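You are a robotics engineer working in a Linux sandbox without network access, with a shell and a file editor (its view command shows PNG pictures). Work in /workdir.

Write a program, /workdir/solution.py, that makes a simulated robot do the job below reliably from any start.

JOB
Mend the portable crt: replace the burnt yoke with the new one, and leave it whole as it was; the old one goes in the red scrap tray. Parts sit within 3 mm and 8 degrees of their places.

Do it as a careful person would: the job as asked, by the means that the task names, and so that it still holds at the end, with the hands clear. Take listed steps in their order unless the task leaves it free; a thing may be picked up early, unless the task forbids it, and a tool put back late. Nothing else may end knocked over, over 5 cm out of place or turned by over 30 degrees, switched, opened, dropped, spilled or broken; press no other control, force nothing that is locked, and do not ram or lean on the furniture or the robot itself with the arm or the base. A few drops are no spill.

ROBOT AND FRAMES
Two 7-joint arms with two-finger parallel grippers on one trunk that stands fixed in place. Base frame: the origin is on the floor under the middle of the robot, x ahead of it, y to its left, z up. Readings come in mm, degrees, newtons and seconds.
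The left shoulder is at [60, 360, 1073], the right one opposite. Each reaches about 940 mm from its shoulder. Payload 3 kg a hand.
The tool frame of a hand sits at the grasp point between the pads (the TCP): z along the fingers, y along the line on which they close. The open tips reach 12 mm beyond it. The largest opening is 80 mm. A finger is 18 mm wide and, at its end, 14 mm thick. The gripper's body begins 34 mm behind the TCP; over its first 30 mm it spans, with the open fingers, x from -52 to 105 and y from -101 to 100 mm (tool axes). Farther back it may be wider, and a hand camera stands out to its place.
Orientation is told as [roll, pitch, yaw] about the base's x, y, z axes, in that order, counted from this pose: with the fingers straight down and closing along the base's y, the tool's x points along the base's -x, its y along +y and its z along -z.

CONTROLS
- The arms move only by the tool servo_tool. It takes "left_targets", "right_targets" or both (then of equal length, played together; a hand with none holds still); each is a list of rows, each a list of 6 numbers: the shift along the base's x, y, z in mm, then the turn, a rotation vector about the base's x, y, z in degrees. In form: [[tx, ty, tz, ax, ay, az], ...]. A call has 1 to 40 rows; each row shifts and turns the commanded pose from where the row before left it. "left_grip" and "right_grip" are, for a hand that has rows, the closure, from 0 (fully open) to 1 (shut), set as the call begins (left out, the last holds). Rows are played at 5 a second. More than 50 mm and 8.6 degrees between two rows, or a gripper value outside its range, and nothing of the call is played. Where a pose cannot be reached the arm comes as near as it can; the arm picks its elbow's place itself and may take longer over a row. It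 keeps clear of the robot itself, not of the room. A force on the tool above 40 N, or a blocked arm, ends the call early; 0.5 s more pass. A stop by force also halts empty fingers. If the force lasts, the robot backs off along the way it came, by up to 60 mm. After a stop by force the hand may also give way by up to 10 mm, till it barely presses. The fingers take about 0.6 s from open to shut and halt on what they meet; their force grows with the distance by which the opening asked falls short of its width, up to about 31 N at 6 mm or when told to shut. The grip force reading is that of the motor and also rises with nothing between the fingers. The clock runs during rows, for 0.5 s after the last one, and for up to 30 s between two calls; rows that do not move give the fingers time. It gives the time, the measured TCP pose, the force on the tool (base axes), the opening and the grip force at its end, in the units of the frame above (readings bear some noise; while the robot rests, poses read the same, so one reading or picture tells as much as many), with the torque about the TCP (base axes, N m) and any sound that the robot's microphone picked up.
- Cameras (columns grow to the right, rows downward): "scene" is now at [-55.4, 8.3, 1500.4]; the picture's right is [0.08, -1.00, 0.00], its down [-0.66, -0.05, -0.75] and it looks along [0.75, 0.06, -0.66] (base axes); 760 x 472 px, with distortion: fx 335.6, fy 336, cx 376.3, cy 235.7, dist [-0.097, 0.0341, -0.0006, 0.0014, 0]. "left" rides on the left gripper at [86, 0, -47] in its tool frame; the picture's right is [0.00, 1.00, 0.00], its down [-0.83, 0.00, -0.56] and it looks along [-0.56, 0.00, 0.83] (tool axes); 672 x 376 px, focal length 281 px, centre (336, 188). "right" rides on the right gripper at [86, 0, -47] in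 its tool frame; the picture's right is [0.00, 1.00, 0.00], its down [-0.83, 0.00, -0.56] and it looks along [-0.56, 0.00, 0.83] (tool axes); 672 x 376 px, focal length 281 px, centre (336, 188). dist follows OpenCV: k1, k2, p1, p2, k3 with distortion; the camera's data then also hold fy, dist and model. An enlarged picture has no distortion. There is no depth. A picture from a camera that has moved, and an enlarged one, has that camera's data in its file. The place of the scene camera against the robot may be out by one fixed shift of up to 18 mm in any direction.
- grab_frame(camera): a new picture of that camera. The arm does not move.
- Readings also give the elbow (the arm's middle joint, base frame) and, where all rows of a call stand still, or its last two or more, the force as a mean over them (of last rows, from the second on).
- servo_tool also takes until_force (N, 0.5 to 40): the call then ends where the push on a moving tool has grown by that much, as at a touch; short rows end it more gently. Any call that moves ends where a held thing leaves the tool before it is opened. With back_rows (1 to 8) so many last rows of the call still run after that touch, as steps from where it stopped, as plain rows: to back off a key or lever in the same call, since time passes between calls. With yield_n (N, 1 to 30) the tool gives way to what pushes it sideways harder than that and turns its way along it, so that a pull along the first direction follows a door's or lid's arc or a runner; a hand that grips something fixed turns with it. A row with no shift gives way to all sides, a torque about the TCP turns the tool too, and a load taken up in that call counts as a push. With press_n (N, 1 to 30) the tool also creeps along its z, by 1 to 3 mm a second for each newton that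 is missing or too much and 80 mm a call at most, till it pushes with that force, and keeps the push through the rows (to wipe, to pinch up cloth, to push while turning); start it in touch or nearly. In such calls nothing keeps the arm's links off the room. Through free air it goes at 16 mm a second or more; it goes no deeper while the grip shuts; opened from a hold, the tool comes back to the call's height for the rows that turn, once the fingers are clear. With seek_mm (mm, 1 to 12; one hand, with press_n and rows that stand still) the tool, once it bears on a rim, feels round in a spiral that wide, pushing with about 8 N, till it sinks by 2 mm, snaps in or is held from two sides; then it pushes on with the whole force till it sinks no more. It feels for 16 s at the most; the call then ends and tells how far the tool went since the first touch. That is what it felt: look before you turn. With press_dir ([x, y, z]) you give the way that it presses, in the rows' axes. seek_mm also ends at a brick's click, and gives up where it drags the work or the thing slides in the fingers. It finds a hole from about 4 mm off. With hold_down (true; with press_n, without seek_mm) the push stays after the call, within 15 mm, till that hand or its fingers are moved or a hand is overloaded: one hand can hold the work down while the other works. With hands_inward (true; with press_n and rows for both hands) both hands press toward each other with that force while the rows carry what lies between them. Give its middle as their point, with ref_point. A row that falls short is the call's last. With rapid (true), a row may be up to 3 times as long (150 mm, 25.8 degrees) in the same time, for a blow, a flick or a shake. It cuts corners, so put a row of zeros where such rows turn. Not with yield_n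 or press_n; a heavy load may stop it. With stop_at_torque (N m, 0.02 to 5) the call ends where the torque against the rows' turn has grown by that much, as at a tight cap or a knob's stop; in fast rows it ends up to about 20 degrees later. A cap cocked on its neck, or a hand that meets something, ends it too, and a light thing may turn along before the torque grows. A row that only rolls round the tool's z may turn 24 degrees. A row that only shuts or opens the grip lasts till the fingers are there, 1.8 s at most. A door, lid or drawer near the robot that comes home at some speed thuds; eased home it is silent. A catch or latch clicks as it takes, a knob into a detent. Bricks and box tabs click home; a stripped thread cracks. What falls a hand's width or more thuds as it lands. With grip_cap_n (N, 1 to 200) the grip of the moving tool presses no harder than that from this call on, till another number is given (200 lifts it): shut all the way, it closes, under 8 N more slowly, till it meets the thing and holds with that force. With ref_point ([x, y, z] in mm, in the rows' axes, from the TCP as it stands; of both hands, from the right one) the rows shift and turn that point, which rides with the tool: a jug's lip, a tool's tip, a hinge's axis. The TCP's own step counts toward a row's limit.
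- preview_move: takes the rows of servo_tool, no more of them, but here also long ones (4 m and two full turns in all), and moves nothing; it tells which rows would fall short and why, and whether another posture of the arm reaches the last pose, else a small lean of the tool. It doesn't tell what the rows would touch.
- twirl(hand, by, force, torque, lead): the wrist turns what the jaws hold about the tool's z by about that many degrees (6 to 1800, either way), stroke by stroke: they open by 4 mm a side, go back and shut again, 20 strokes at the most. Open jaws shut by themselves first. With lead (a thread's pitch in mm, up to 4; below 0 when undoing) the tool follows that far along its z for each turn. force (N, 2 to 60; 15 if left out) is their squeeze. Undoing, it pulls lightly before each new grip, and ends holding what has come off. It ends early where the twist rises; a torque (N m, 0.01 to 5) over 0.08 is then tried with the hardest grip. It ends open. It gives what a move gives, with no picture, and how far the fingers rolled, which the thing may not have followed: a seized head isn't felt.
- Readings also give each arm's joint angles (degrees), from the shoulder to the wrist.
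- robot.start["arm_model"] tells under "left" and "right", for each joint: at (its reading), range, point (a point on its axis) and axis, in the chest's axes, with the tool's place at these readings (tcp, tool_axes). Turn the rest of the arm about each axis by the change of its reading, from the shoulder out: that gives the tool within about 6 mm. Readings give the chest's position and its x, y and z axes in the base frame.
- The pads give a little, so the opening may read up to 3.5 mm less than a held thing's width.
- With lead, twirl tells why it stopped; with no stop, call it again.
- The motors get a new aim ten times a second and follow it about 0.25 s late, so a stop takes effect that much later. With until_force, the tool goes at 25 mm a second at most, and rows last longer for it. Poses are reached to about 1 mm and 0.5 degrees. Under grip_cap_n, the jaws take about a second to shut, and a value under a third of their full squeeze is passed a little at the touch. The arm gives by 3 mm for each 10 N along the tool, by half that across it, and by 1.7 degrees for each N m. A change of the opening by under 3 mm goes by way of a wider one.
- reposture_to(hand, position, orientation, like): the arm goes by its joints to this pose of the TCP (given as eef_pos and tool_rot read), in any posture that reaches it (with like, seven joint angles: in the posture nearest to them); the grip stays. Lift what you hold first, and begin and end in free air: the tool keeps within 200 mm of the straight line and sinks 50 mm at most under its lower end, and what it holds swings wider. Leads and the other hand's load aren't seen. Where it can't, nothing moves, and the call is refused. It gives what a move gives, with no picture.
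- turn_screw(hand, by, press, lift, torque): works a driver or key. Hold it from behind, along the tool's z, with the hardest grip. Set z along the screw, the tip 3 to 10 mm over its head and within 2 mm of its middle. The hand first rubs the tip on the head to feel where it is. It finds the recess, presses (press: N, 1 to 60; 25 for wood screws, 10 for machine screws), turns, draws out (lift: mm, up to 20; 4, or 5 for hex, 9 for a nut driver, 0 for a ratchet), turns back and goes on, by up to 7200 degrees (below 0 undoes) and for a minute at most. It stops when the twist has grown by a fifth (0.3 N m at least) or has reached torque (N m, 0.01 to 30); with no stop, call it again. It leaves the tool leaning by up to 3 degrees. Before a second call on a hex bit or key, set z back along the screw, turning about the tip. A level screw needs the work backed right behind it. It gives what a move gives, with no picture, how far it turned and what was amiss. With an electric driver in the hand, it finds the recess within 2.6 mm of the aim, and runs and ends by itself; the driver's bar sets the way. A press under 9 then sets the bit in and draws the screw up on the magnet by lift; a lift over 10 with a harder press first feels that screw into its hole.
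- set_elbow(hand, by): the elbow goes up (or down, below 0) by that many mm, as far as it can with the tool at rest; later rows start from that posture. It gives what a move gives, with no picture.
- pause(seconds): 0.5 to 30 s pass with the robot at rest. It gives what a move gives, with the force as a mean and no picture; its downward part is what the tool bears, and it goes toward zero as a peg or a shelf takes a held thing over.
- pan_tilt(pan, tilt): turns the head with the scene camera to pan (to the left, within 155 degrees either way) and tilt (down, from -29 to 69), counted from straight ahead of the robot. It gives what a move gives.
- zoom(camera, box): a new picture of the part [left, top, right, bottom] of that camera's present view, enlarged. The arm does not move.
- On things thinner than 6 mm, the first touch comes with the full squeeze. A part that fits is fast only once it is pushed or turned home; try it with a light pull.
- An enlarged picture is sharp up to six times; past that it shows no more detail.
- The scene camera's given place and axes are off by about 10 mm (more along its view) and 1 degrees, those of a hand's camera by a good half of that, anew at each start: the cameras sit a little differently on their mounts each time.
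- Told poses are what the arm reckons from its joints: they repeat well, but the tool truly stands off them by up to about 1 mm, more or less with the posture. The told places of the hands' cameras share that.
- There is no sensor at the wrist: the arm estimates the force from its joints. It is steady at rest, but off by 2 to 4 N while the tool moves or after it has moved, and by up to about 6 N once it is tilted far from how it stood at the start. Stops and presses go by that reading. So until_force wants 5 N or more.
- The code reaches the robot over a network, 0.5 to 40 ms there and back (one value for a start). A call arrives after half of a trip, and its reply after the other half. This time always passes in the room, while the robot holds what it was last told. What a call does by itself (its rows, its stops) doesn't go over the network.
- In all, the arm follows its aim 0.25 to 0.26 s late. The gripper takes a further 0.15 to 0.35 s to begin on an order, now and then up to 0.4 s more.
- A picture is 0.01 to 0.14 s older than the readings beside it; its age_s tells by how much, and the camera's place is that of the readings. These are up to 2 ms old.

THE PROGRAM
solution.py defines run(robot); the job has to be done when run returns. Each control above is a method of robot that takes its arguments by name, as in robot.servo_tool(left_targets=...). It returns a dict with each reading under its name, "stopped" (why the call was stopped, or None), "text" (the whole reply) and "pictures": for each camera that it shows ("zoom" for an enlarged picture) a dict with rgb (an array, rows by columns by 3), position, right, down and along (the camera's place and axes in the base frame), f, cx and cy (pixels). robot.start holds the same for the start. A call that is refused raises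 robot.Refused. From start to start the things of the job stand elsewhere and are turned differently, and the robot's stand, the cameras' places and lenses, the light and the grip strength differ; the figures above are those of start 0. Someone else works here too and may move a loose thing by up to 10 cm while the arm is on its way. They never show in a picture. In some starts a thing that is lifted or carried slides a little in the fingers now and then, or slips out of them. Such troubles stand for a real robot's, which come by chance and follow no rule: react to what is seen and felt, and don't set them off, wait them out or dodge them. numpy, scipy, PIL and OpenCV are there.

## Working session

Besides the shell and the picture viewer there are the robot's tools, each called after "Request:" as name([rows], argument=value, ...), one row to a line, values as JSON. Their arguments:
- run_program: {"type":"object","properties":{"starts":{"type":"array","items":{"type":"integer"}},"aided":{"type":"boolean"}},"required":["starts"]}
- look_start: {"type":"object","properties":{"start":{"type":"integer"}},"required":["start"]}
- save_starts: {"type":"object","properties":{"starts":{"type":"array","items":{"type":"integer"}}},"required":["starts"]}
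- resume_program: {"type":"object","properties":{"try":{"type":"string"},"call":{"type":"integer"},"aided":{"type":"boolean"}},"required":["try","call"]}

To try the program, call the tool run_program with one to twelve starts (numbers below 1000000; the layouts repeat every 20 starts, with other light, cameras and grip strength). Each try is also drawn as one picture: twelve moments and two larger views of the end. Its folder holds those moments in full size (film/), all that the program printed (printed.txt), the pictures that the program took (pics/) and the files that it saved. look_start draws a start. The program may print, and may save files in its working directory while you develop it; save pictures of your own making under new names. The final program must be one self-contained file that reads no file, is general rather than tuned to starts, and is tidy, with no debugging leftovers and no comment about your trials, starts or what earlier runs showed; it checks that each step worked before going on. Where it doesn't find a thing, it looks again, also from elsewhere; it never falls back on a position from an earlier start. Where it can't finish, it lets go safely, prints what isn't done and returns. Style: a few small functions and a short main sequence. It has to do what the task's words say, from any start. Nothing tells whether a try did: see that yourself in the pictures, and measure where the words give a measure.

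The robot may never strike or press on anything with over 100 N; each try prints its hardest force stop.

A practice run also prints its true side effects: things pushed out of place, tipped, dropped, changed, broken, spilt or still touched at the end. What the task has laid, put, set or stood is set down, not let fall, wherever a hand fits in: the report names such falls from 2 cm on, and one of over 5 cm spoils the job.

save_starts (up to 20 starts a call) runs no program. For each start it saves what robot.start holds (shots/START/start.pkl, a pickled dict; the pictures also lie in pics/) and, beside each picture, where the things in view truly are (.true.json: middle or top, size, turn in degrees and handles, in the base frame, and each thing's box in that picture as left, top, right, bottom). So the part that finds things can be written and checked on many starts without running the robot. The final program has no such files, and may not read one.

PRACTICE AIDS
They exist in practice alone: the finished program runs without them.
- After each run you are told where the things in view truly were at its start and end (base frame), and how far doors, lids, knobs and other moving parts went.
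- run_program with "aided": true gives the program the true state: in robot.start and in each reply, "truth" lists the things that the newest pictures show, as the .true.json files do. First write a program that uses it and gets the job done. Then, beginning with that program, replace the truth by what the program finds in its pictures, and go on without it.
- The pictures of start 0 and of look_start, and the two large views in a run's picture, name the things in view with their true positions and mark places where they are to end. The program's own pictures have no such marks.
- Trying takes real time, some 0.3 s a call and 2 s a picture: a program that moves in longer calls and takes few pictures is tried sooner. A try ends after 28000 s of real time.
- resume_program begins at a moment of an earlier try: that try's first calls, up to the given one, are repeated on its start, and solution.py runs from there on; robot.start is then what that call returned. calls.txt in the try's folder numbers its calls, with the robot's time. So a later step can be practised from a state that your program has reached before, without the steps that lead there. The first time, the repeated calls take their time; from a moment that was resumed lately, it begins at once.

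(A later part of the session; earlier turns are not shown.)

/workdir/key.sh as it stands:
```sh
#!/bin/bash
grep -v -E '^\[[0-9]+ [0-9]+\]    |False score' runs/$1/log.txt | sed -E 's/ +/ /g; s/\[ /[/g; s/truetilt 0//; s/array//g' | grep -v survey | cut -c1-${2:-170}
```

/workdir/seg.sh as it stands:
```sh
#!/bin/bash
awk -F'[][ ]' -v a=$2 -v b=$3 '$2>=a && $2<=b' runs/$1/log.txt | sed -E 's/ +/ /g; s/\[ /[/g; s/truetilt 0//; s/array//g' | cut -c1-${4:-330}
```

View /workdir/tmp/m.png

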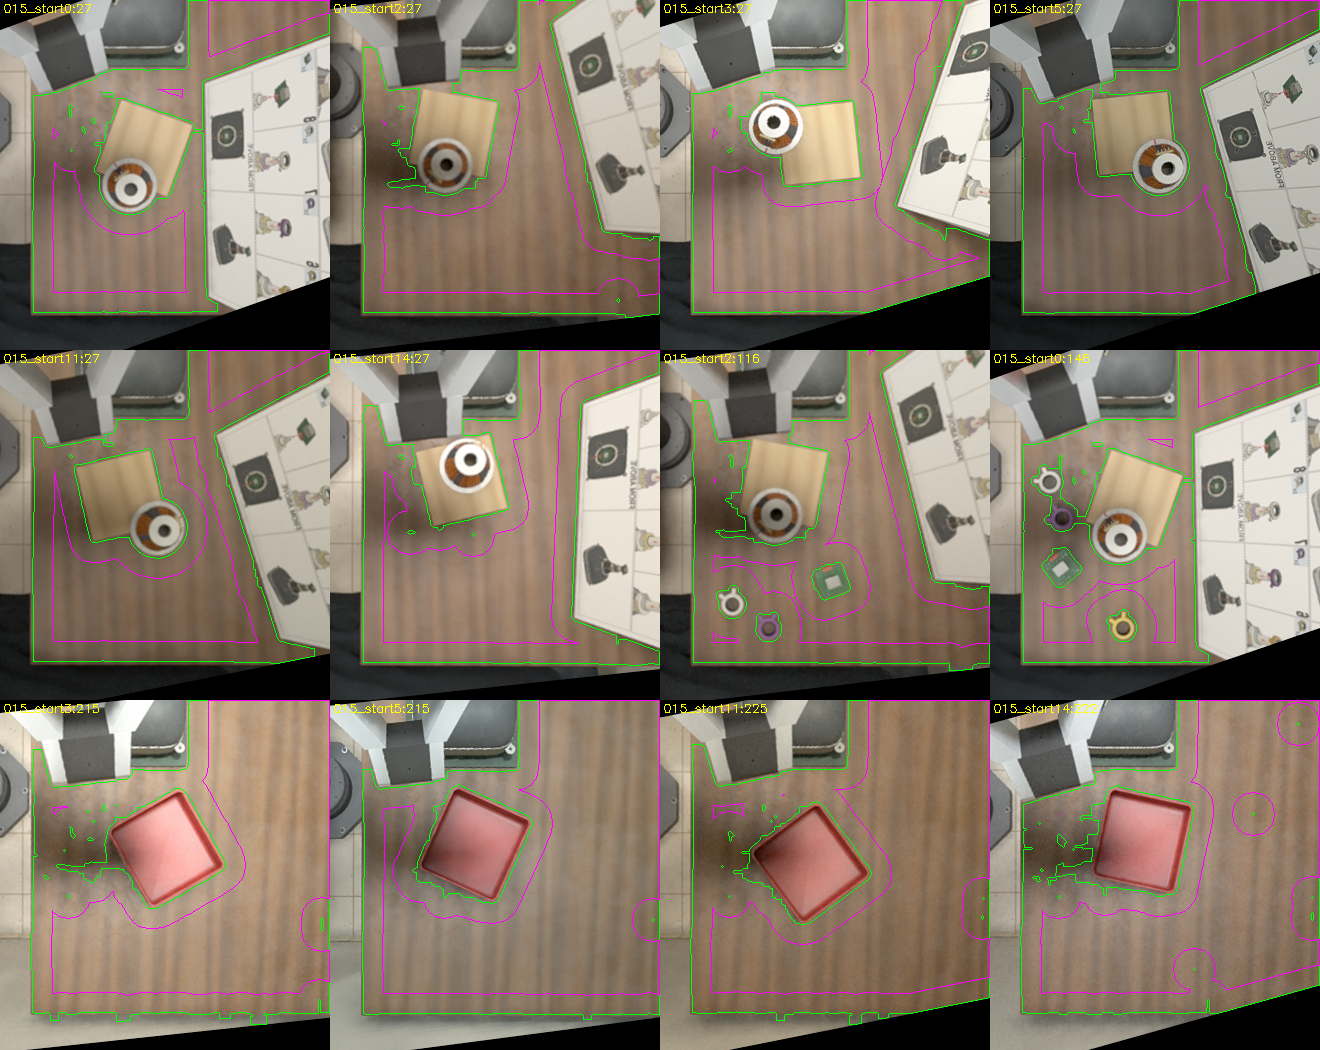

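```bash
cd /workdir && for s in 3 5 11 14; do echo == $s; ./key.sh 015_start$s | awk '/bring new yoke/{p=1} /=== wedge/{p=0} p'; done; ./seg.sh 015_start5 259 264 250; ./seg.sh 015_start14 526 529 250;  for s in 3 5 11 14; do ./key.sh 015_start$s | grep -E '\] wedge' | awk '{printf "%s ", ($4=="ok")? "ok"$6","$7"|" : $5","$6}'; echo; done
```

```text
== 3
[238 538] === bring new yoke
[248 563] see new yoke True score 0.61 [1.0, 1.0] [610.9 204.1 745. -5. 2.8 112.3] ERR [1.9 -0.9 0. ] yaw -0.7 truetilt 6
[266 605] see new yoke True score 0.72 [1.0, 1.0] [524.2 501. 739.7 -0.1 -0. -107.9] ERR [-0.8 -0. -0.3] yaw 0.1 
[274 627] see new yoke True score 0.69 [1.0, 1.0] [524. 500.6 739.8 -0.2 -0.1 -107.9] ERR [-1. -0.4 -0.2] yaw 0.1 
[285 647] grip 0.7 change [-0.4 1. 0.3 0. 0. -0.3] ERR [-0.2 -0.3 -0.5] yaw -0.6 
[286 647] tube 0.7 [640.3 -50. 961.3 -0.1 -0.1 179.9]
[296 669] see new yoke True score 0.71 [1.0, 1.0] [639.7 -49.7 857.1 0.1 -0.5 -179.6] ERR [-0.3 0.3 0.1] yaw -0.6 
[297 669] tube 0.67 [639.7 -50.1 961.3 -0.1 -0. 179.9]
== 5
[242 548] === bring new yoke
[252 569] see new yoke True score 0.73 [1.0, 1.0] [665.8 280.1 745.9 -0.8 -5.9 -103. ] ERR [-0.2 -2.9 0.9] yaw -0.0 truetilt 6
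[262 586] !!! Trying again: the new yoke slipped out of the fingers.
[270 602] see new yoke True score 1.13 [0.43, 1.0] [658.3 268.7 745.7 0.1 -0.2 -78.9] ERR [1.3 -0.3 -0.3] yaw 0.1 
[272 617] see new yoke True score 0.69 [1.0, 1.0] [658. 268.8 746.3 0.2 -0.1 -79. ] ERR [1. -0.2 0.3] yaw -0.0 
[290 646] see new yoke True score 0.71 [1.0, 1.0] [665.4 503.1 740.5 0.1 -0. -111.7] ERR [0.4 0.1 0.5] yaw 0.3 
[298 669] see new yoke True score 0.70 [1.0, 1.0] [665.2 503.3 740.4 0.1 -0. -111.6] ERR [0.2 0.3 0.4] yaw 0.4 
[309 689] grip 0.75 change [0.3 0.7 -0.2 0.2 0.1 -0.8] ERR [-0.3 -0.7 0.3] yaw -0.9 
[310 689] tube 0.66 [590.8 -51.3 961.7 0.1 0. 179.9]
[320 712] see new yoke True score 0.74 [1.0, 1.0] [590.2 -51.2 858. 0. -0.3 -179.2] ERR [0.2 -0.2 1. ] yaw -0.2 
[321 712] tube 0.62 [590.3 -50.9 961.7 0.1 0. 179.9]
== 11
[248 558] === bring new yoke
[258 578] see new yoke True score 0.72 [1.0, 1.0] [742.2 355.9 745.3 -4.9 0.9 -26. ] ERR [-1.8 -2.1 1.3] yaw -0.0 truetilt 5
[265 593] !!! Trying again: the fingers shut to 0.0 mm, which is not the new yoke.
[270 604] see new yoke True score 0.98 [0.0, 1.0] [819.9 355.8 742.3 0.1 -0.4 -29.9] ERR [-0.1 -0.2 2.3] yaw -12.9 
[273 615] see new yoke True score 0.65 [1.0, 1.0] [819.8 355.5 740.4 -0. -0. -16.8] ERR [-0.2 -0.5 0.4] yaw 0.2 
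[292 650] see new yoke True score 0.70 [1.0, 1.0] [742.4 455.4 740.6 -0.1 -0.1 -117.1] ERR [-0.6 -0.6 0.6] yaw -0.1 
[300 671] see new yoke True score 0.70 [1.0, 1.0] [742.3 455.8 740.5 -0.1 -0.1 -117. ] ERR [-0.7 -0.2 0.5] yaw -0.0 
[311 691] grip 0.71 change [0.5 -0.2 0.1 -0. 0.1 2.7] ERR [-0.3 -0.1 -0. ] yaw 3.2 
[312 691] tube 0.68 [690.3 0.6 962. -0.1 -0.1 -180. ]
[321 714] see new yoke True score 0.71 [1.0, 1.0] [689.5 1. 858.2 0.2 -0.4 177.5] ERR [-0.5 1. 1.2] yaw 0.5 
[322 714] tube 0.67 [689.6 0.6 962. -0.1 -0. -179.9]
== 14
[245 552] === bring new yoke
[255 571] see new yoke True score 0.70 [1.0, 1.0] [700.7 282.9 747.5 0.1 -0.2 -56.6] ERR [0.7 -0.1 1.5] yaw 0.4 
[276 607] see new yoke True score 0.70 [1.0, 1.0] [647.2 601.4 741.4 0.2 0. -102.9] ERR [0.2 0.4 1.4] yaw 0.1 
[284 629] see new yoke True score 0.70 [1.0, 1.0] [646.9 601.4 741.7 0.2 -0. -102.9] ERR [-0.1 0.4 1.7] yaw 0.1 
[298 652] grip 0.72 change [0.2 -0.2 -0.9 0. -0.4 0.4] ERR [-0.2 0.7 1.5] yaw 2.5 
[299 652] tube 0.68 [690.8 50.6 962.9 0.1 -0. -179.8]
[308 675] see new yoke True score 0.72 [1.0, 1.0] [690.6 50.4 859.1 0.2 -0.2 177.3] ERR [0.6 0.4 2.1] yaw 0.3 
[309 675] tube 0.68 [690.6 50.5 962.9 0. 0.1 -179.9]
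[259 582] grasp/set_gap l 4 [667.5 283.6 807.6] [-1 42 -104] e g 53.4 F [-1.6 0.9 0.4] q [8 39 9 106 -61 58 -44]
[260 584] bring/lift l 7 [667.5 284.3 815. ] [-1 42 -104] e [0. 0.7 -0.6] g 53.4 F [-1.3 -0.4 -2.3] q [8 38 9 106 -60 58 -45]
[261 584] bring/lift l 2 [667.6 283.4 817.2] [-1 42 -104] e [0.1 -0.2 -0.4] g 53.4 F [-1.1 -0.7 -2.4] q [8 38 9 107 -60 58 -45]
[262 586] mount/travel l 19 [649.9 247. 859.7] [0 43 -112] e [147.3 295.5 -190.6] g 0.0 F [-1.1 1.2 -2.4] q [10 30 11 113 -63 57 -47] stopped in row 4 (left hand): the held thing left the tool; the commanded pose is now the measured one
[262 586] !!! Trying again: the new yoke slipped out of the fingers.
[263 587] bring/lift l 3 [650.1 246.8 875.6] [0 43 -112] e [0.2 -0.2 -0.1] g 0.0 F [-1.1 0.9 -1.5] q [10 28 11 114 -62 58 -49]
[264 592] withdraw/travel l 21 [450.3 400.2 1152.9] [0 0 0] e [0.1 0.2 -0.1] g 0.0 F [-0.1 -1.8 -0.6] q [-10 -30 3 136 2 74 -8]
[526 1128] bring/lift l 2 [621.1 31. 1032.4] [0 48 -164] e [0.3 -0.1 -0.4] g 25.6 F [-2.6 0.6 0.3] q [17 12 19 117 -73 41 -75]
[528 1134] set_down/travel l 20 [670.5 479.4 808.3] [1 48 -98] e [-0.1 0.2 -0.5] g 0.0 F [-2.2 0.4 -0.3] q [-2 37 0 110 -72 50 -43] stopped in row 20 (left hand): the held thing left the tool; the commanded pose is now the measured one
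[528 1134] !!! Trying again: the socket board slipped out of the fingers.
[529 1135] bring/lift l 3 [670.1 479.2 830.1] [1 47 -98] e [-0.4 -0.2 -0.2] g 0.0 F [-2.1 -1. -0.2] q [-2 34 0 111 -70 50 -45]
[0.2,0.1 ok[8.1,-0.4| [0.3,-0.1 ok[9.8,-0.8| [0.2,0. ok[8.8,0.6| [8.2,-0.5 ok[0.2,-1.3| [9.8,-0.9 [0.4,-1.5 ok[-0.1,-0.1| [8.9,0.4 ok[-0.1,-0.2| 
[0.3,0.2 ok[9.3,1.1| [0.2,-0.2 ok[8.8,0.8| [0.6,0. ok[9.1,-1.5| [9.3,1. ok[0.6,1.2| [8.8,0.7 ok[0.3,1.4| [9.2,-1.5 [1.,-1.2 ok[0.5,0.5| 
[0.3,0.2 ok[8.5,-0.8| [0.1,0.1 ok[8.9,1.3| [0.2,-0.2 ok[8.5,0.4| [8.6,-0.8 ok[-0.7,0.4| [8.8,1.2 ok[0.6,1.3| [8.7,0.5 ok[-0.9,0.3| 
[0.3,0.1 ok[9.1,-1.3| [0.3,-0.1 ok[8.7,0.6| [0.1,-0.1 ok[8.4,0.7| [9.2,-1.3 ok[-0.3,-0.4| [8.8,0.5 ok[-0.4,0.4| [8.4,0.7 ok[0.7,0.7| 
```

```bash
cd /workdir && ls && cat build.sh && wc -l head.txt geo.py vis.py parts.py hand.py bench.py job.py dev.py && cat head.txt geo.py vis.py
```

```text
aided1.py
bench.py
build.sh
data.py
dbg.py
dev.py
final.py
geo.py
grid.py
hand.py
head.txt
job.py
key.sh
lib0.py
log.txt
mont.py
parts.py
pics
replay.py
runs
seg.sh
shots
show.py
solution.py
start0
sub.py
tmp
tune.py
views.py
vis.py
#!/bin/bash
cd /workdir; cat head.txt geo.py vis.py parts.py hand.py bench.py job.py | sed 's/^from .* # BUILD$//' > final.py
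cp final.py solution.py; for f in "$@"; do cat $f.py >> solution.py; done
python3 -c "import solution" && wc -l solution.py
    7 head.txt
  146 geo.py
  166 vis.py
   89 parts.py
  140 hand.py
  252 bench.py
  282 job.py
   73 dev.py
 1155 total
"""Replaces the burnt yoke of a portable CRT.

The socket board, the three magnet rings and the clamp are taken off the neck and set on the table,
the wedges are drawn back, the burnt yoke goes into the scrap tray, and all is put together again
around the new yoke. Things are found by fitting their edges to the pictures of the hands' cameras.
A hand's pose is the frame that its roll, pitch and yaw tell: z away from the fingertips, the camera at -x.
"""
from contextlib import suppress
from dataclasses import dataclass
from functools import lru_cache, partial
from operator import itemgetter

import cv2
import numpy as np
from numpy.linalg import inv, norm
from scipy.ndimage import maximum_filter1d
from scipy.spatial import ConvexHull
from scipy.spatial.transform import Rotation

# ---------------------------------------------------------------- poses (4 x 4, mm and degrees)


def pose(x=0.0, y=0.0, z=0.0, yaw=0.0, pitch=0.0, roll=0.0):
    T = np.eye(4)
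    T[:3, :3] = Rotation.from_euler("xyz", [roll, pitch, yaw], degrees=True).as_matrix()
    T[:3, 3] = x, y, z
    return T


def moved(T, shift=(0, 0, 0), turn=(0, 0, 0)):
    """T shifted along the base's axes and turned about its own origin."""
    T = T.copy()
    T[:3, :3] = Rotation.from_rotvec(turn, degrees=True).as_matrix() @ T[:3, :3]
    T[:3, 3] += shift
    return T


def raised(T, dz):
    return moved(T, (0, 0, dz))


def at_height(T, z):
    return raised(T, z - T[2, 3])


def apply(T, points):
    return np.asarray(points) @ T[:3, :3].T + T[:3, 3]


def turn_between(A, B):
    return Rotation.from_matrix(B[:3, :3] @ A[:3, :3].T).as_rotvec(degrees=True)


def apart(A, B):
    """Distance and angle between two poses."""
    return norm(A[:3, 3] - B[:3, 3]), norm(turn_between(A, B))


def close_to(A, B, mm, degrees):
    distance, angle = apart(A, B)
    return distance <= mm and angle <= degrees


def yaw_of(T):
    return np.degrees(np.arctan2(T[1, 0], T[0, 0]))


def levelled(T):
    return pose(*T[:3, 3], yaw=yaw_of(T))


def wrap(angle, middle=0.0):
    return (angle - middle + 180) % 360 - 180 + middle


# ---------------------------------------------------------------- shapes


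def box(x0, x1, y0, y1, z0, z1):
    return np.array([(x, y, z) for x in (x0, x1) for y in (y0, y1) for z in (z0, z1)], float)


def drum(radius, z0, z1, top_radius=None):
    sides = int(np.clip(3 * radius, 32, 96))
    angles = np.arange(sides) * 2 * np.pi / sides
    rim = np.c_[np.cos(angles), np.sin(angles), np.zeros(sides)] / np.cos(np.pi / sides)
    return np.r_[rim * radius + (0, 0, z0), rim * (top_radius or radius) + (0, 0, z1)]


def rounded(half_x, half_y, z, power):
    """The outline of a superellipse."""
    cos, sin = np.cos(np.arange(48) * np.pi / 24), np.sin(np.arange(48) * np.pi / 24)
    radius = (abs(cos / half_x) ** power + abs(sin / half_y) ** power) ** (-1 / power)
    return np.c_[radius * cos, radius * sin, np.full(48, z)]


def slab(outline, half_width):
    return np.array([(x, y, z) for x, z in outline for y in (-half_width, half_width)], float)


class Shape:
    """Convex solids with points sampled along their edges, and spots of known colour."""

    def __init__(self, solids, **spots):
        self.solids = solids
        self.spots = {colour: np.array(points, float) for colour, points in spots.items()}
        self.planes, samples = [], []
        for corners in solids:
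            hull = ConvexHull(corners)
            self.planes.append(np.unique(hull.equations.round(6), axis=0))
            for face, others in enumerate(hull.neighbors):
                for k, other in enumerate(others):
                    normals = hull.equations[[face, other], :3]
                    if other > face and normals[0] @ normals[1] < 0.9999:
                        a, b = corners[np.delete(hull.simplices[face], k)]
                        count = int(norm(b - a) / 2 + 0.6)
                        samples += [(a + (b - a) * (i + 0.5) / count, (b - a) / norm(b - a), *normals)
                                    for i in range(count)]
        self.points, self.along, self.face_a, self.face_b = np.swapaxes(samples, 0, 1)
        self.middle = (self.points.min(axis=0) + self.points.max(axis=0)) / 2
        self.radius = norm(self.points - self.middle, axis=1).max() + 1

    def edges_facing(self, eye):
        """Indices of the edge points that are outline or a sharp front edge, seen from the eye."""
        front_a = np.sum((eye - self.points) * self.face_a, axis=1) > 0
        front_b = np.sum((eye - self.points) * self.face_b, axis=1) > 0
        sharp = np.sum(self.face_a * self.face_b, axis=1) < 0.9
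        return np.flatnonzero((front_a != front_b) | front_a & sharp)

    def hides(self, points, eye):
        hidden = np.zeros(len(points), bool)
        depths = (points - eye) @ (self.middle - eye) / norm(points - eye, axis=1)
        if np.all(np.hypot(depths, self.radius) < norm(self.middle - eye)):
            return hidden
        for planes in self.planes:
            outside = points @ planes[:, :3].T + planes[:, 3] + 0.1
            slope = (eye - points) @ planes[:, :3].T + 1e-9
            enters = np.where(slope < 0, -outside / slope, 0).max(axis=1).clip(0)
            leaves = np.where(slope > 0, -outside / slope, 1).min(axis=1).clip(max=1)
            hidden |= enters < leaves
        return hidden

    def distance(self, points):
        """About how far the nearest of the points is from the shape; below 0 inside it."""
        return min((points @ planes[:, :3].T + planes[:, 3]).max(axis=1).min() for planes in self.planes)


def distance_between(shape_a, A, shape_b, B):
    at_least = norm(apply(A, shape_a.middle) - apply(B, shape_b.middle)) - shape_a.radius - shape_b.radius
    if at_least > 25:
        return at_least
    return min(shape_a.distance(apply(inv(A) @ B, shape_b.points[::3])),
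               shape_b.distance(apply(inv(B) @ A, shape_a.points[::3])))
from geo import *  # BUILD

# ---------------------------------------------------------------- seeing

HUES = {"red": (0, 12, 0.45), "green": (130, 50, 0.1), "purple": (290, 45, 0.1),
        "yellow": (52, 18, 0.2), "white": (0, 180, None)}  # hue, its tolerance, least saturation


class View:
    """A picture, its camera's pose, and the known things that hide parts of the scene."""

    def __init__(self, picture, mount=np.eye(4), blockers=()):
        self.focal = np.array([picture["f"], picture.get("fy", picture["f"])])
        self.centre = np.array([picture["cx"], picture["cy"]]) - 0.5
        self.rgb = np.float32(picture["rgb"])
        if "dist" in picture:
            lens = np.array([[self.focal[0], 0, self.centre[0]], [0, self.focal[1], self.centre[1]], [0, 0, 1]])
            self.rgb = cv2.undistort(self.rgb, lens, np.array(picture["dist"], float))
        told = np.eye(4)
        told[:3] = np.transpose([picture[key] for key in ("right", "down", "along", "position")])
        self.T = told @ mount
        self.eye = self.T[:3, 3]
        self.blockers = list(blockers)
        self.smooth = cv2.GaussianBlur(self.rgb, (0, 0), 1.0)
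        self.slopes = [cv2.Sobel(self.smooth, -1, dx, 1 - dx, scale=1 / 8) for dx in (1, 0)]
        self.maps = {}

    def project(self, points):
        local = apply(inv(self.T), points)
        return local[..., :2] / local[..., 2:].clip(1) * self.focal + self.centre

    def ray(self, pixel):
        flat = (np.asarray(pixel) - self.centre) / self.focal
        return flat @ self.T[:3, :2].T + self.T[:3, 2]

    def on_level(self, pixel, z):
        ray = self.ray(pixel)
        return self.eye + ray * (z - self.eye[2]) / ray[..., 2:]

    def mm_per_pixel(self, T):
        return max(1, (T[:3, 3] - self.eye) @ self.T[:3, 2]) / self.focal[0]

    def shows(self, points, shape, T):
        """Which of the points of a shape at T are in the picture and not hidden."""
        points = apply(T, points)
        pixels = self.project(points)
        shown = np.all((pixels > 2) & (pixels < np.array(self.rgb.shape[1::-1]) - 3), axis=1)
        for blocker, place in [(shape, T)] + self.blockers:
            into = inv(place)
            shown[shown] = ~blocker.hides(apply(into, points[shown]), apply(into, self.eye))
        return shown

    def edges(self, shape, T, every=1):
        """Indices of the shape's edge points that should be in sight."""
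        index = shape.edges_facing(apply(inv(T), self.eye))[::every]
        return index[self.shows(shape.points[index], shape, T)]

    def trace(self, shape, T, index):
        """Pixels of these edge points and the directions across their edges."""
        pixels = self.project(apply(T, shape.points[index]))
        along = self.project(apply(T, shape.points[index] + 0.1 * shape.along[index])) - pixels
        return pixels, along[:, ::-1] * (1, -1) / (norm(along, axis=1, keepdims=True) + 1e-12)

    def colour_map(self, colour):
        if colour not in self.maps:
            hue, saturation, value = cv2.split(cv2.cvtColor(self.smooth, cv2.COLOR_RGB2HSV))
            middle, tolerance, least = HUES[colour]
            vivid = saturation > least if least else (saturation < 0.3) & (value > 70)
            self.maps[colour] = np.float32(vivid & (abs(wrap(hue - middle)) <= tolerance) & (value > 15))
        return self.maps[colour]

    def coarse_map(self, kind, shrink):
        """Evidence for a colour, or for edges in one of eight directions, in a shrunk picture."""
        if (kind, shrink) not in self.maps:
            source = self.colour_map(kind) if kind in HUES else self.rgb
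            small = cv2.resize(source, None, fx=1 / shrink, fy=1 / shrink, interpolation=cv2.INTER_AREA)
            if kind not in HUES:
                slopes = [cv2.Sobel(small, -1, dx, 1 - dx, scale=1 / 8) for dx in (1, 0)]
                strength = edge_strength(*slopes, np.cos(kind * np.pi / 8), np.sin(kind * np.pi / 8))
                small = saturate(strength, 1.5 + 0.03 * small.mean(axis=2))
            self.maps[kind, shrink] = cv2.GaussianBlur(small, (0, 0), 0.8)
        return self.maps[kind, shrink]


def saturate(strength, knee):
    return strength ** 2 / (strength ** 2 + knee ** 2)


def edge_strength(slope_u, slope_v, cos, sin):
    across = norm(slope_u * cos + slope_v * sin, axis=-1)
    along = norm(slope_v * cos - slope_u * sin, axis=-1)
    return np.float32((across - 1.5 * along).clip(0) / np.sqrt(3))


def sample(image, pixels):
    pixels = np.float32(pixels)
    return cv2.remap(image, pixels[..., 0], pixels[..., 1], cv2.INTER_LINEAR)


def slide_match(view, shape, T, reach):
    """Slides the shape's picture by up to reach mm; gives the best score and its pose."""
    shrink = max(1, round(0.6 / view.mm_per_pixel(T)))
    span = int(reach / view.mm_per_pixel(T) / shrink) + 1
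    pixels, across = view.trace(shape, T, view.edges(shape, T, 1 + int(shape.radius * view.mm_per_pixel(T) / 30)))
    if len(pixels) < 15:
        return 0, T
    directions = np.round(np.arctan2(across[:, 1], across[:, 0]) * 8 / np.pi).astype(int) % 8
    votes = [(kind, pixel, 1 / (len(pixels) + 10)) for kind, pixel in zip(directions, pixels)]
    for colour, spots in shape.spots.items():
        shown = view.project(apply(T, spots[view.shows(spots, shape, T)]))
        votes += [(colour, pixel, 0.15 / len(shown)) for pixel in shown]
    score = np.zeros((2 * span + 1, 2 * span + 1), np.float32)
    for kind, pixel, weight in votes:
        score += weight * cv2.getRectSubPix(view.coarse_map(kind, shrink), score.shape, (pixel + 0.5) / shrink - 0.5)
    _, best, _, place = cv2.minMaxLoc(score)
    pixel = view.project(T[:3, 3]) + (np.array(place) - span) * shrink
    return best, moved(T, view.on_level(pixel, T[2, 3]) - T[:3, 3])


def nearest_edges(view, pixels, across, width):
    """For each pixel the offset to the likeliest picture edge across it, and how sure that is."""
    steps = np.arange(-np.ceil(2 * width) - 1, np.ceil(2 * width) + 2)
    lines = pixels[:, None] + steps[:, None] * across[:, None]
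    strength = edge_strength(*[sample(slope, lines) for slope in view.slopes], *across.T[:, :, None, None])
    before, here, after = strength[:, :-2], strength[:, 1:-1], strength[:, 2:]
    knee = 1 + 0.015 * sample(view.smooth, lines[:, 1:-1]).mean(axis=2)
    sure = saturate(here, knee) * (here > before) * (here >= after)
    offset = steps[1:-1] + ((after - before) / (4 * here - 2 * before - 2 * after + 1e-6)).clip(-0.5, 0.5)
    best = np.arange(len(pixels)), np.argmax(sure * np.exp(-0.5 * (offset / width) ** 2), axis=1)
    return offset[best], sure[best]


def refine(view, shape, T, slack):
    """Draws the shape's edges onto the picture's. slack is how far T may be out: shifts, then turns.
    Gives the share of the edges that were found, and the pose."""
    start, found = T, 0
    for mm in np.geomspace(max(1.5, np.ptp(shape.points[:, 2]) * np.radians(slack[3])), 0.35, 8):
        width = max(mm / view.mm_per_pixel(T), 0.5 + mm)
        index = view.edges(shape, T)
        if len(index) < 15:
            return 0, T
        pixels, across = view.trace(shape, T, index)
        offset, sure = nearest_edges(view, pixels, across, width)
        nudged = [view.project(apply(moved(T, d[:3], d[3:]), shape.points[index])) for d in np.eye(6) * 0.01]
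        effect = np.sum((nudged - pixels) * across, axis=2).T / 0.01
        gone = np.r_[T[:3, 3] - start[:3, 3], turn_between(start, T)]
        stiff, step = 1 / np.square(slack), np.zeros(6)
        for _ in range(4):
            agree = sure / (1 + ((offset - effect @ step) / width) ** 2) ** 2
            weighed = effect.T * agree / width ** 2
            step = np.linalg.solve(weighed @ effect + np.diag(stiff), weighed @ offset - stiff * gone)
        T, found = moved(T, step[:3], step[3:]), np.mean(sure * (abs(offset - effect @ step) < width))
    return found, T


def colour_share(view, shape, T, colour):
    spots = shape.spots[colour]
    pixels = view.project(apply(T, spots[view.shows(spots, shape, T)]))
    return sample(view.colour_map(colour), pixels[None]).mean() if len(pixels) else 0


def match(view, shape, guesses, reach, slack):
    """The pose near one of the guesses that fits the picture best, with its score."""
    rough = sorted((slide_match(view, shape, T, reach) for T in guesses), key=lambda hit: -hit[0])
    fine = [refine(view, shape, T, slack) for _, T in rough[:4]]
    return max(fine, key=lambda hit: hit[0] + 0.2 * sum(colour_share(view, shape, hit[1], c) for c in shape.spots))
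```

```bash
cd /workdir && cat parts.py hand.py
```

```text
from vis import *  # BUILD

# ---------------------------------------------------------------- the things
# Each has its origin in the middle of its underside, with x toward its red mark.

TABLE_HEIGHT = 740  # roughly; the tube's measured pose gives the rest
NECK_TOP = 237
SLANT = 48  # a hand that leans so far lets the neck pass in front of its palm


def fingers(gap):
    def section(half_width, inner, outer, z):
        return [(x, gap / 2 + y, z) for x in (-half_width, half_width) for y in (inner, outer)]

    pad = section(6.7, 0, 10.9, -11.1) + section(9, 0, 9.6, 6)
    plate = section(6.7, 10.9, 16, -11.1) + section(9, 9.6, 14.6, 6)
    shank = section(9, 8.5, 15.7, 6) + section(10.4, 16.4, 24.6, 21)
    return [np.array(solid) * (1, side, 1) for solid in (pad, plate, shank) for side in (-1, 1)]


def ring_shape(colour):
    tabs = [apply(pose(yaw=yaw), box(20.6, 31.7, -3.4, 3.4, 4, 5)) for yaw in (-30, 30)]
    spots = [*drum(18, 8, 8)[:32:8], *(apply(pose(yaw=yaw), (x, y, 5)) for yaw in (-30, 30)
                                       for x, y in ((25, 0), (29, -1.5), (29, 1.5)))]
    return Shape([drum(20.9, 2, 8), drum(15, 8, 9.8), drum(12.7, 9.75, 9.81)] + tabs, **{colour: spots})


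HAND_BODY = [slab([(-18, 35), (18, 35), (32, 60), (32, 105), (-32, 105), (-32, 60)], 101),
             box(18, 52, -18, 18, 45, 84), slab([(-68, 28), (-107, 28), (-107, 72), (-68, 72), (-33, 100)], 22),
             box(-48, 48, -48, 48, 105, 170), box(-75, 75, -75, 75, 170, 290)]
YOKE = Shape([drum(53.1, 0, 4), drum(44.9, 4, 45, 25), drum(27.1, 46, 54), drum(12.6, 53.95, 54.01),
              box(27.2, 30.9, -16.3, 16.3, 37, 53.6), box(45, 53, -2, 2, 4, 4.3)],
             red=[(x, 0, 4.3) for x in (47, 49, 51)], white=drum(20, 54, 54)[:60:10])
CLAMP = Shape([drum(16.3, 0, 10), drum(12.5, 9.95, 10.01), box(3.4, 4.6, 15.7, 27.2, 0.5, 9.5),
               box(-4.6, -3.4, 15.7, 27.2, 0.5, 9.5)])
BOARD = Shape([box(-27, 27, -27, 27, 14.4, 16), box(-9.8, 9.8, -12.8, 12.8, 16, 28.3), drum(12.5, 0, 14.4),
               box(23, 27.2, -9.1, 9.1, 16, 16.3)],
              red=[(25, y, 16.3) for y in (-6, 0, 6)], green=box(-12, 12, -23, 23, 16, 16))
WEDGE = Shape([box(-15.7, -10.5, -7, 7, 8.5, 12.5),
               slab([(-10.5, 12.5), (-3.4, 12.5), (17.8, -1.8), (14.2, -17), (-10.5, -10)], 7)])
GLASS = Shape([drum(11.3, 105, 222), drum(6.5, 222, NECK_TOP)])
FUNNEL = Shape([np.r_[rounded(91, 119, 20, 7.8), rounded(92.1, 116.5, 60, 6.7), rounded(89.3, 104.2, 80, 2.25),
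                      rounded(85, 93, 88, 2.1), rounded(78, 80, 94.5, 2), rounded(30, 30, 110.5, 2)]])
TUBE = Shape(FUNNEL.solids + [drum(9.1, 33, 34) + (x, y, 0) for x in (-88.5, 88.5) for y in (-113.3, 113.3)]
             + [slab([(55.5, 102.4), (78, 95.6), (78, 95.4)], 2.3), drum(9.7, 222.9, 223.2),
                drum(6.3, 223.2, 230.7), drum(6.3, 230.7, 232.7, 5.1)],
             red=np.linspace((62, 0, 101), (76, 0, 96.6), 4))
TRAY = Shape([box(-86, 86, -86, 86, 0, 32)])
WEDGE_GRIP = pose(3, 0, 18, yaw=180)
WEDGE_DRAWN = pose(8.6, 0, -2.8)  # down the funnel's slope, just clear of the yoke's flange


@dataclass(eq=False)
class Part:
    name: str
    shape: Shape
    seat: np.ndarray  # its pose on the tube
    width: float  # between the pads
    radius: float = 0  # of the room that it takes
    hold: float = 0  # height of the fingertips above its underside
    side: float = 0  # from where the hand comes, counted from the mark
    latches: bool = False
    least_score: float = 0.55  # share of its edges that a picture has to show
    colours: tuple = ()  # that it is told by
    T: np.ndarray = None  # where it was last known to be
    lost: bool = False  # whether it fell from there

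    def slanted_grip(self, turn=0):
        return pose(yaw=self.side + turn) @ pose(2.9, 0, self.hold + 14.7, pitch=SLANT)

    def upright_grip(self, turn):
        return pose(z=self.hold + 12, yaw=self.side + turn)


def yoke(name, *colours):
    return Part(name, YOKE, pose(z=117), width=54, radius=54, hold=46.5, least_score=0.42, colours=colours)


def neck_parts():
    """In the order in which they go on."""
    rings = [Part(f"{colour} ring", ring_shape(colour), pose(z=z), width=41, radius=33, hold=1.2, colours=(colour,))
             for colour, z in (("yellow", 182), ("purple", 192), ("white", 202))]
    return [Part("clamp", CLAMP, pose(z=172), width=32, radius=28, hold=1.2, side=-90, latches=True), *rings,
            Part("socket board", BOARD, pose(z=224), width=26, radius=39, hold=18, latches=True, colours=("green",))]


def wedges():
    return [Part(f"wedge at {yaw} degrees", WEDGE, pose(yaw=yaw) @ pose(65.7, 0, 113), width=14, least_score=0.4)
            for yaw in (-60, 180, 60)]
from parts import *  # BUILD

# ---------------------------------------------------------------- a hand

STILL = [[0.0] * 6]
EASY_POSTURE = [0, -20, 0, 125, 0, 75, 0]


class Mishap(Exception):
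    """A step went wrong and may be tried again."""


class Failure(Exception):
    """The job cannot go on."""


class Hand:
    def __init__(self, robot, side):
        self.robot, self.side = robot, side
        self.outward = 1 if side == "left" else -1
        self.shoulder = np.add(robot.start["chest position"], robot.start["arm_model"][side]["point"][0])
        self.rest = pose(*(self.shoulder + (390, 40 * self.outward, 80)))
        self.read(robot.start)
        self.frame = View(robot.start["pictures"][side])
        self.frame_from = self.T
        self.mount = np.eye(4)  # how the camera sits against its told place
        self.part = self.grip = None  # what is held, and the hand's pose in that part's frame

    def read(self, reply):
        roll, pitch, yaw = reply[f"{self.side}_tool_rot"]
        self.T = pose(*reply[f"{self.side}_eef_pos"], yaw, pitch, roll)
        self.gap = reply[f"{self.side}_finger_gap"]
        self.heard = reply.get("text", "")

    def bearing(self, T):
        x, y, _ = T[:3, 3] - self.shoulder
        return np.degrees(np.arctan2(y, x))

    def twist(self, T):
        """The hand's yaw against the arm's direction, alike for both arms, in the wrist's range."""
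        return wrap((yaw_of(T) - self.bearing(T)) * self.outward, -25)

    def strain(self, T):
        """0 for an easy pose of the wrist, over 1 for one near a limit or in line with the forearm."""
        twist = self.twist(T)
        if T[2, 2] > 0.9:
            return abs(twist + 45) / 150
        return max((abs(twist) - 130) / (24 if twist < 0 else 15), (130 - abs(twist)) / 60)

    def line(self, start, goal, step, turn=7):
        ends = []
        for T in (start, goal):
            roll, pitch, _ = Rotation.from_matrix(T[:3, :3]).as_euler("xyz", degrees=True)
            ends.append(np.r_[T[:3, 3], self.bearing(T) + self.twist(T) * self.outward, pitch, roll])
        way = ends[1] - ends[0]
        count = int(max(norm(way[:3]) / step, norm(way[3:]) / turn)) + 1
        return [pose(*place) for place in np.linspace(*ends, count + 1)[1:]]

    def rows(self, goals, step, turn=8):
        T, rows = self.T, []
        for goal in goals:
            for place in self.line(T, goal, step, turn):
                row = np.r_[place[:3, 3] - T[:3, 3], turn_between(T, place)].round(1)
                rows.append(row.tolist())
                T = moved(T, row[:3], row[3:])
        return rows

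    def can_reach(self, *goals):
        reply = self.robot.preview_move(**{f"{self.side}_targets": self.rows(goals, 150, 20)[:40]})
        return "fall short" not in reply["text"]

    def play(self, rows, **options):
        reply = self.robot.servo_tool(**{f"{self.side}_targets": rows}, **options)
        self.read(reply)
        if self.part:
            self.part.T = self.T @ inv(self.grip)
            if self.gap < self.part.width - 5 or "left the tool" in reply["text"]:
                name, self.part.lost, self.part = self.part.name, True, None
                raise Mishap(f"the {name} slipped out of the fingers")
        return reply["stopped"]

    def move(self, *goals, step=45, feel=None):
        """Goes through the poses at step mm a row. With feel (N) it ends at a touch, and tells so."""
        rows = self.rows(goals, step) + STILL
        for first in range(0, len(rows), 40):
            stopped = self.play(rows[first:first + 40], **({"until_force": feel} if feel else {}))
            if stopped and feel:
                return True
            if stopped or "out of reach" in self.heard and not close_to(self.T, goals[-1], 20, 5):
                raise Mishap(f"the {self.side} hand was held up: {stopped or 'out of reach'}")
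        return False

    def place(self, goal, step=10, feel=None):
        """Moves, and makes up for what the move was out."""
        for _ in range(4):
            if self.move(goal, step=step, feel=feel) or close_to(self.T, goal, 0.7, 1):
                return
        if not close_to(self.T, goal, 2.5, 2):
            raise Mishap(f"the {self.side} hand doesn't get to its place")

    def set_gap(self, gap):
        self.part = None
        if abs(min(gap, 80) - self.gap) > 1:
            self.play(STILL * 4, **{f"{self.side}_grip": 1 - min(gap, 80) / 80})

    def grasp(self, part):
        grip = inv(part.T) @ self.T
        self.set_gap(0)
        if abs(self.gap - part.width) > 3:
            raise Mishap(f"the fingers shut to {self.gap} mm, which is not the {part.name}")
        self.part, self.grip = part, grip

    def relax(self):
        self.read(self.robot.reposture_to(hand=self.side, position=self.rest[:3, 3].tolist(),
                                          orientation=[0, 0, 0], like=EASY_POSTURE))

    def view(self, around=None, radius=0):
        """A new picture: whole, or enlarged around a pose."""
        if around is None:
            picture = self.robot.grab_frame(camera=self.side)["pictures"][self.side]
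        else:
            corners = apply(self.frame_from @ inv(self.T) @ around, drum(radius, 0, 0))
            pixels = self.frame.project(corners).clip(0, self.frame.rgb.shape[1::-1]).astype(int)
            part = pixels.min(axis=0).tolist() + pixels.max(axis=0).tolist()
            picture = self.robot.zoom(camera=self.side, box=part)["pictures"]["zoom"]
        return View(picture, self.mount, [(Shape(fingers(self.gap)), self.T)])

    def correct_mount(self, view, seen, true):
        self.mount = self.mount @ inv(view.T) @ true @ inv(seen) @ view.T

    def find_own_fingers(self):
        """With the camera looking down, its picture of the fingers tells how it sits on the hand."""
        self.set_gap(80)
        view = self.view(self.T, 75)
        view.blockers = []
        guesses = [raised(self.T, dz) for dz in range(-28, 29, 2)]
        score, seen = match(view, Shape(fingers(80)), guesses, 22, (3, 3, 3, 0.1, 0.1, 0.5))
        if score > 0.45:
            self.correct_mount(view, seen, self.T)
        return score > 0.45
```

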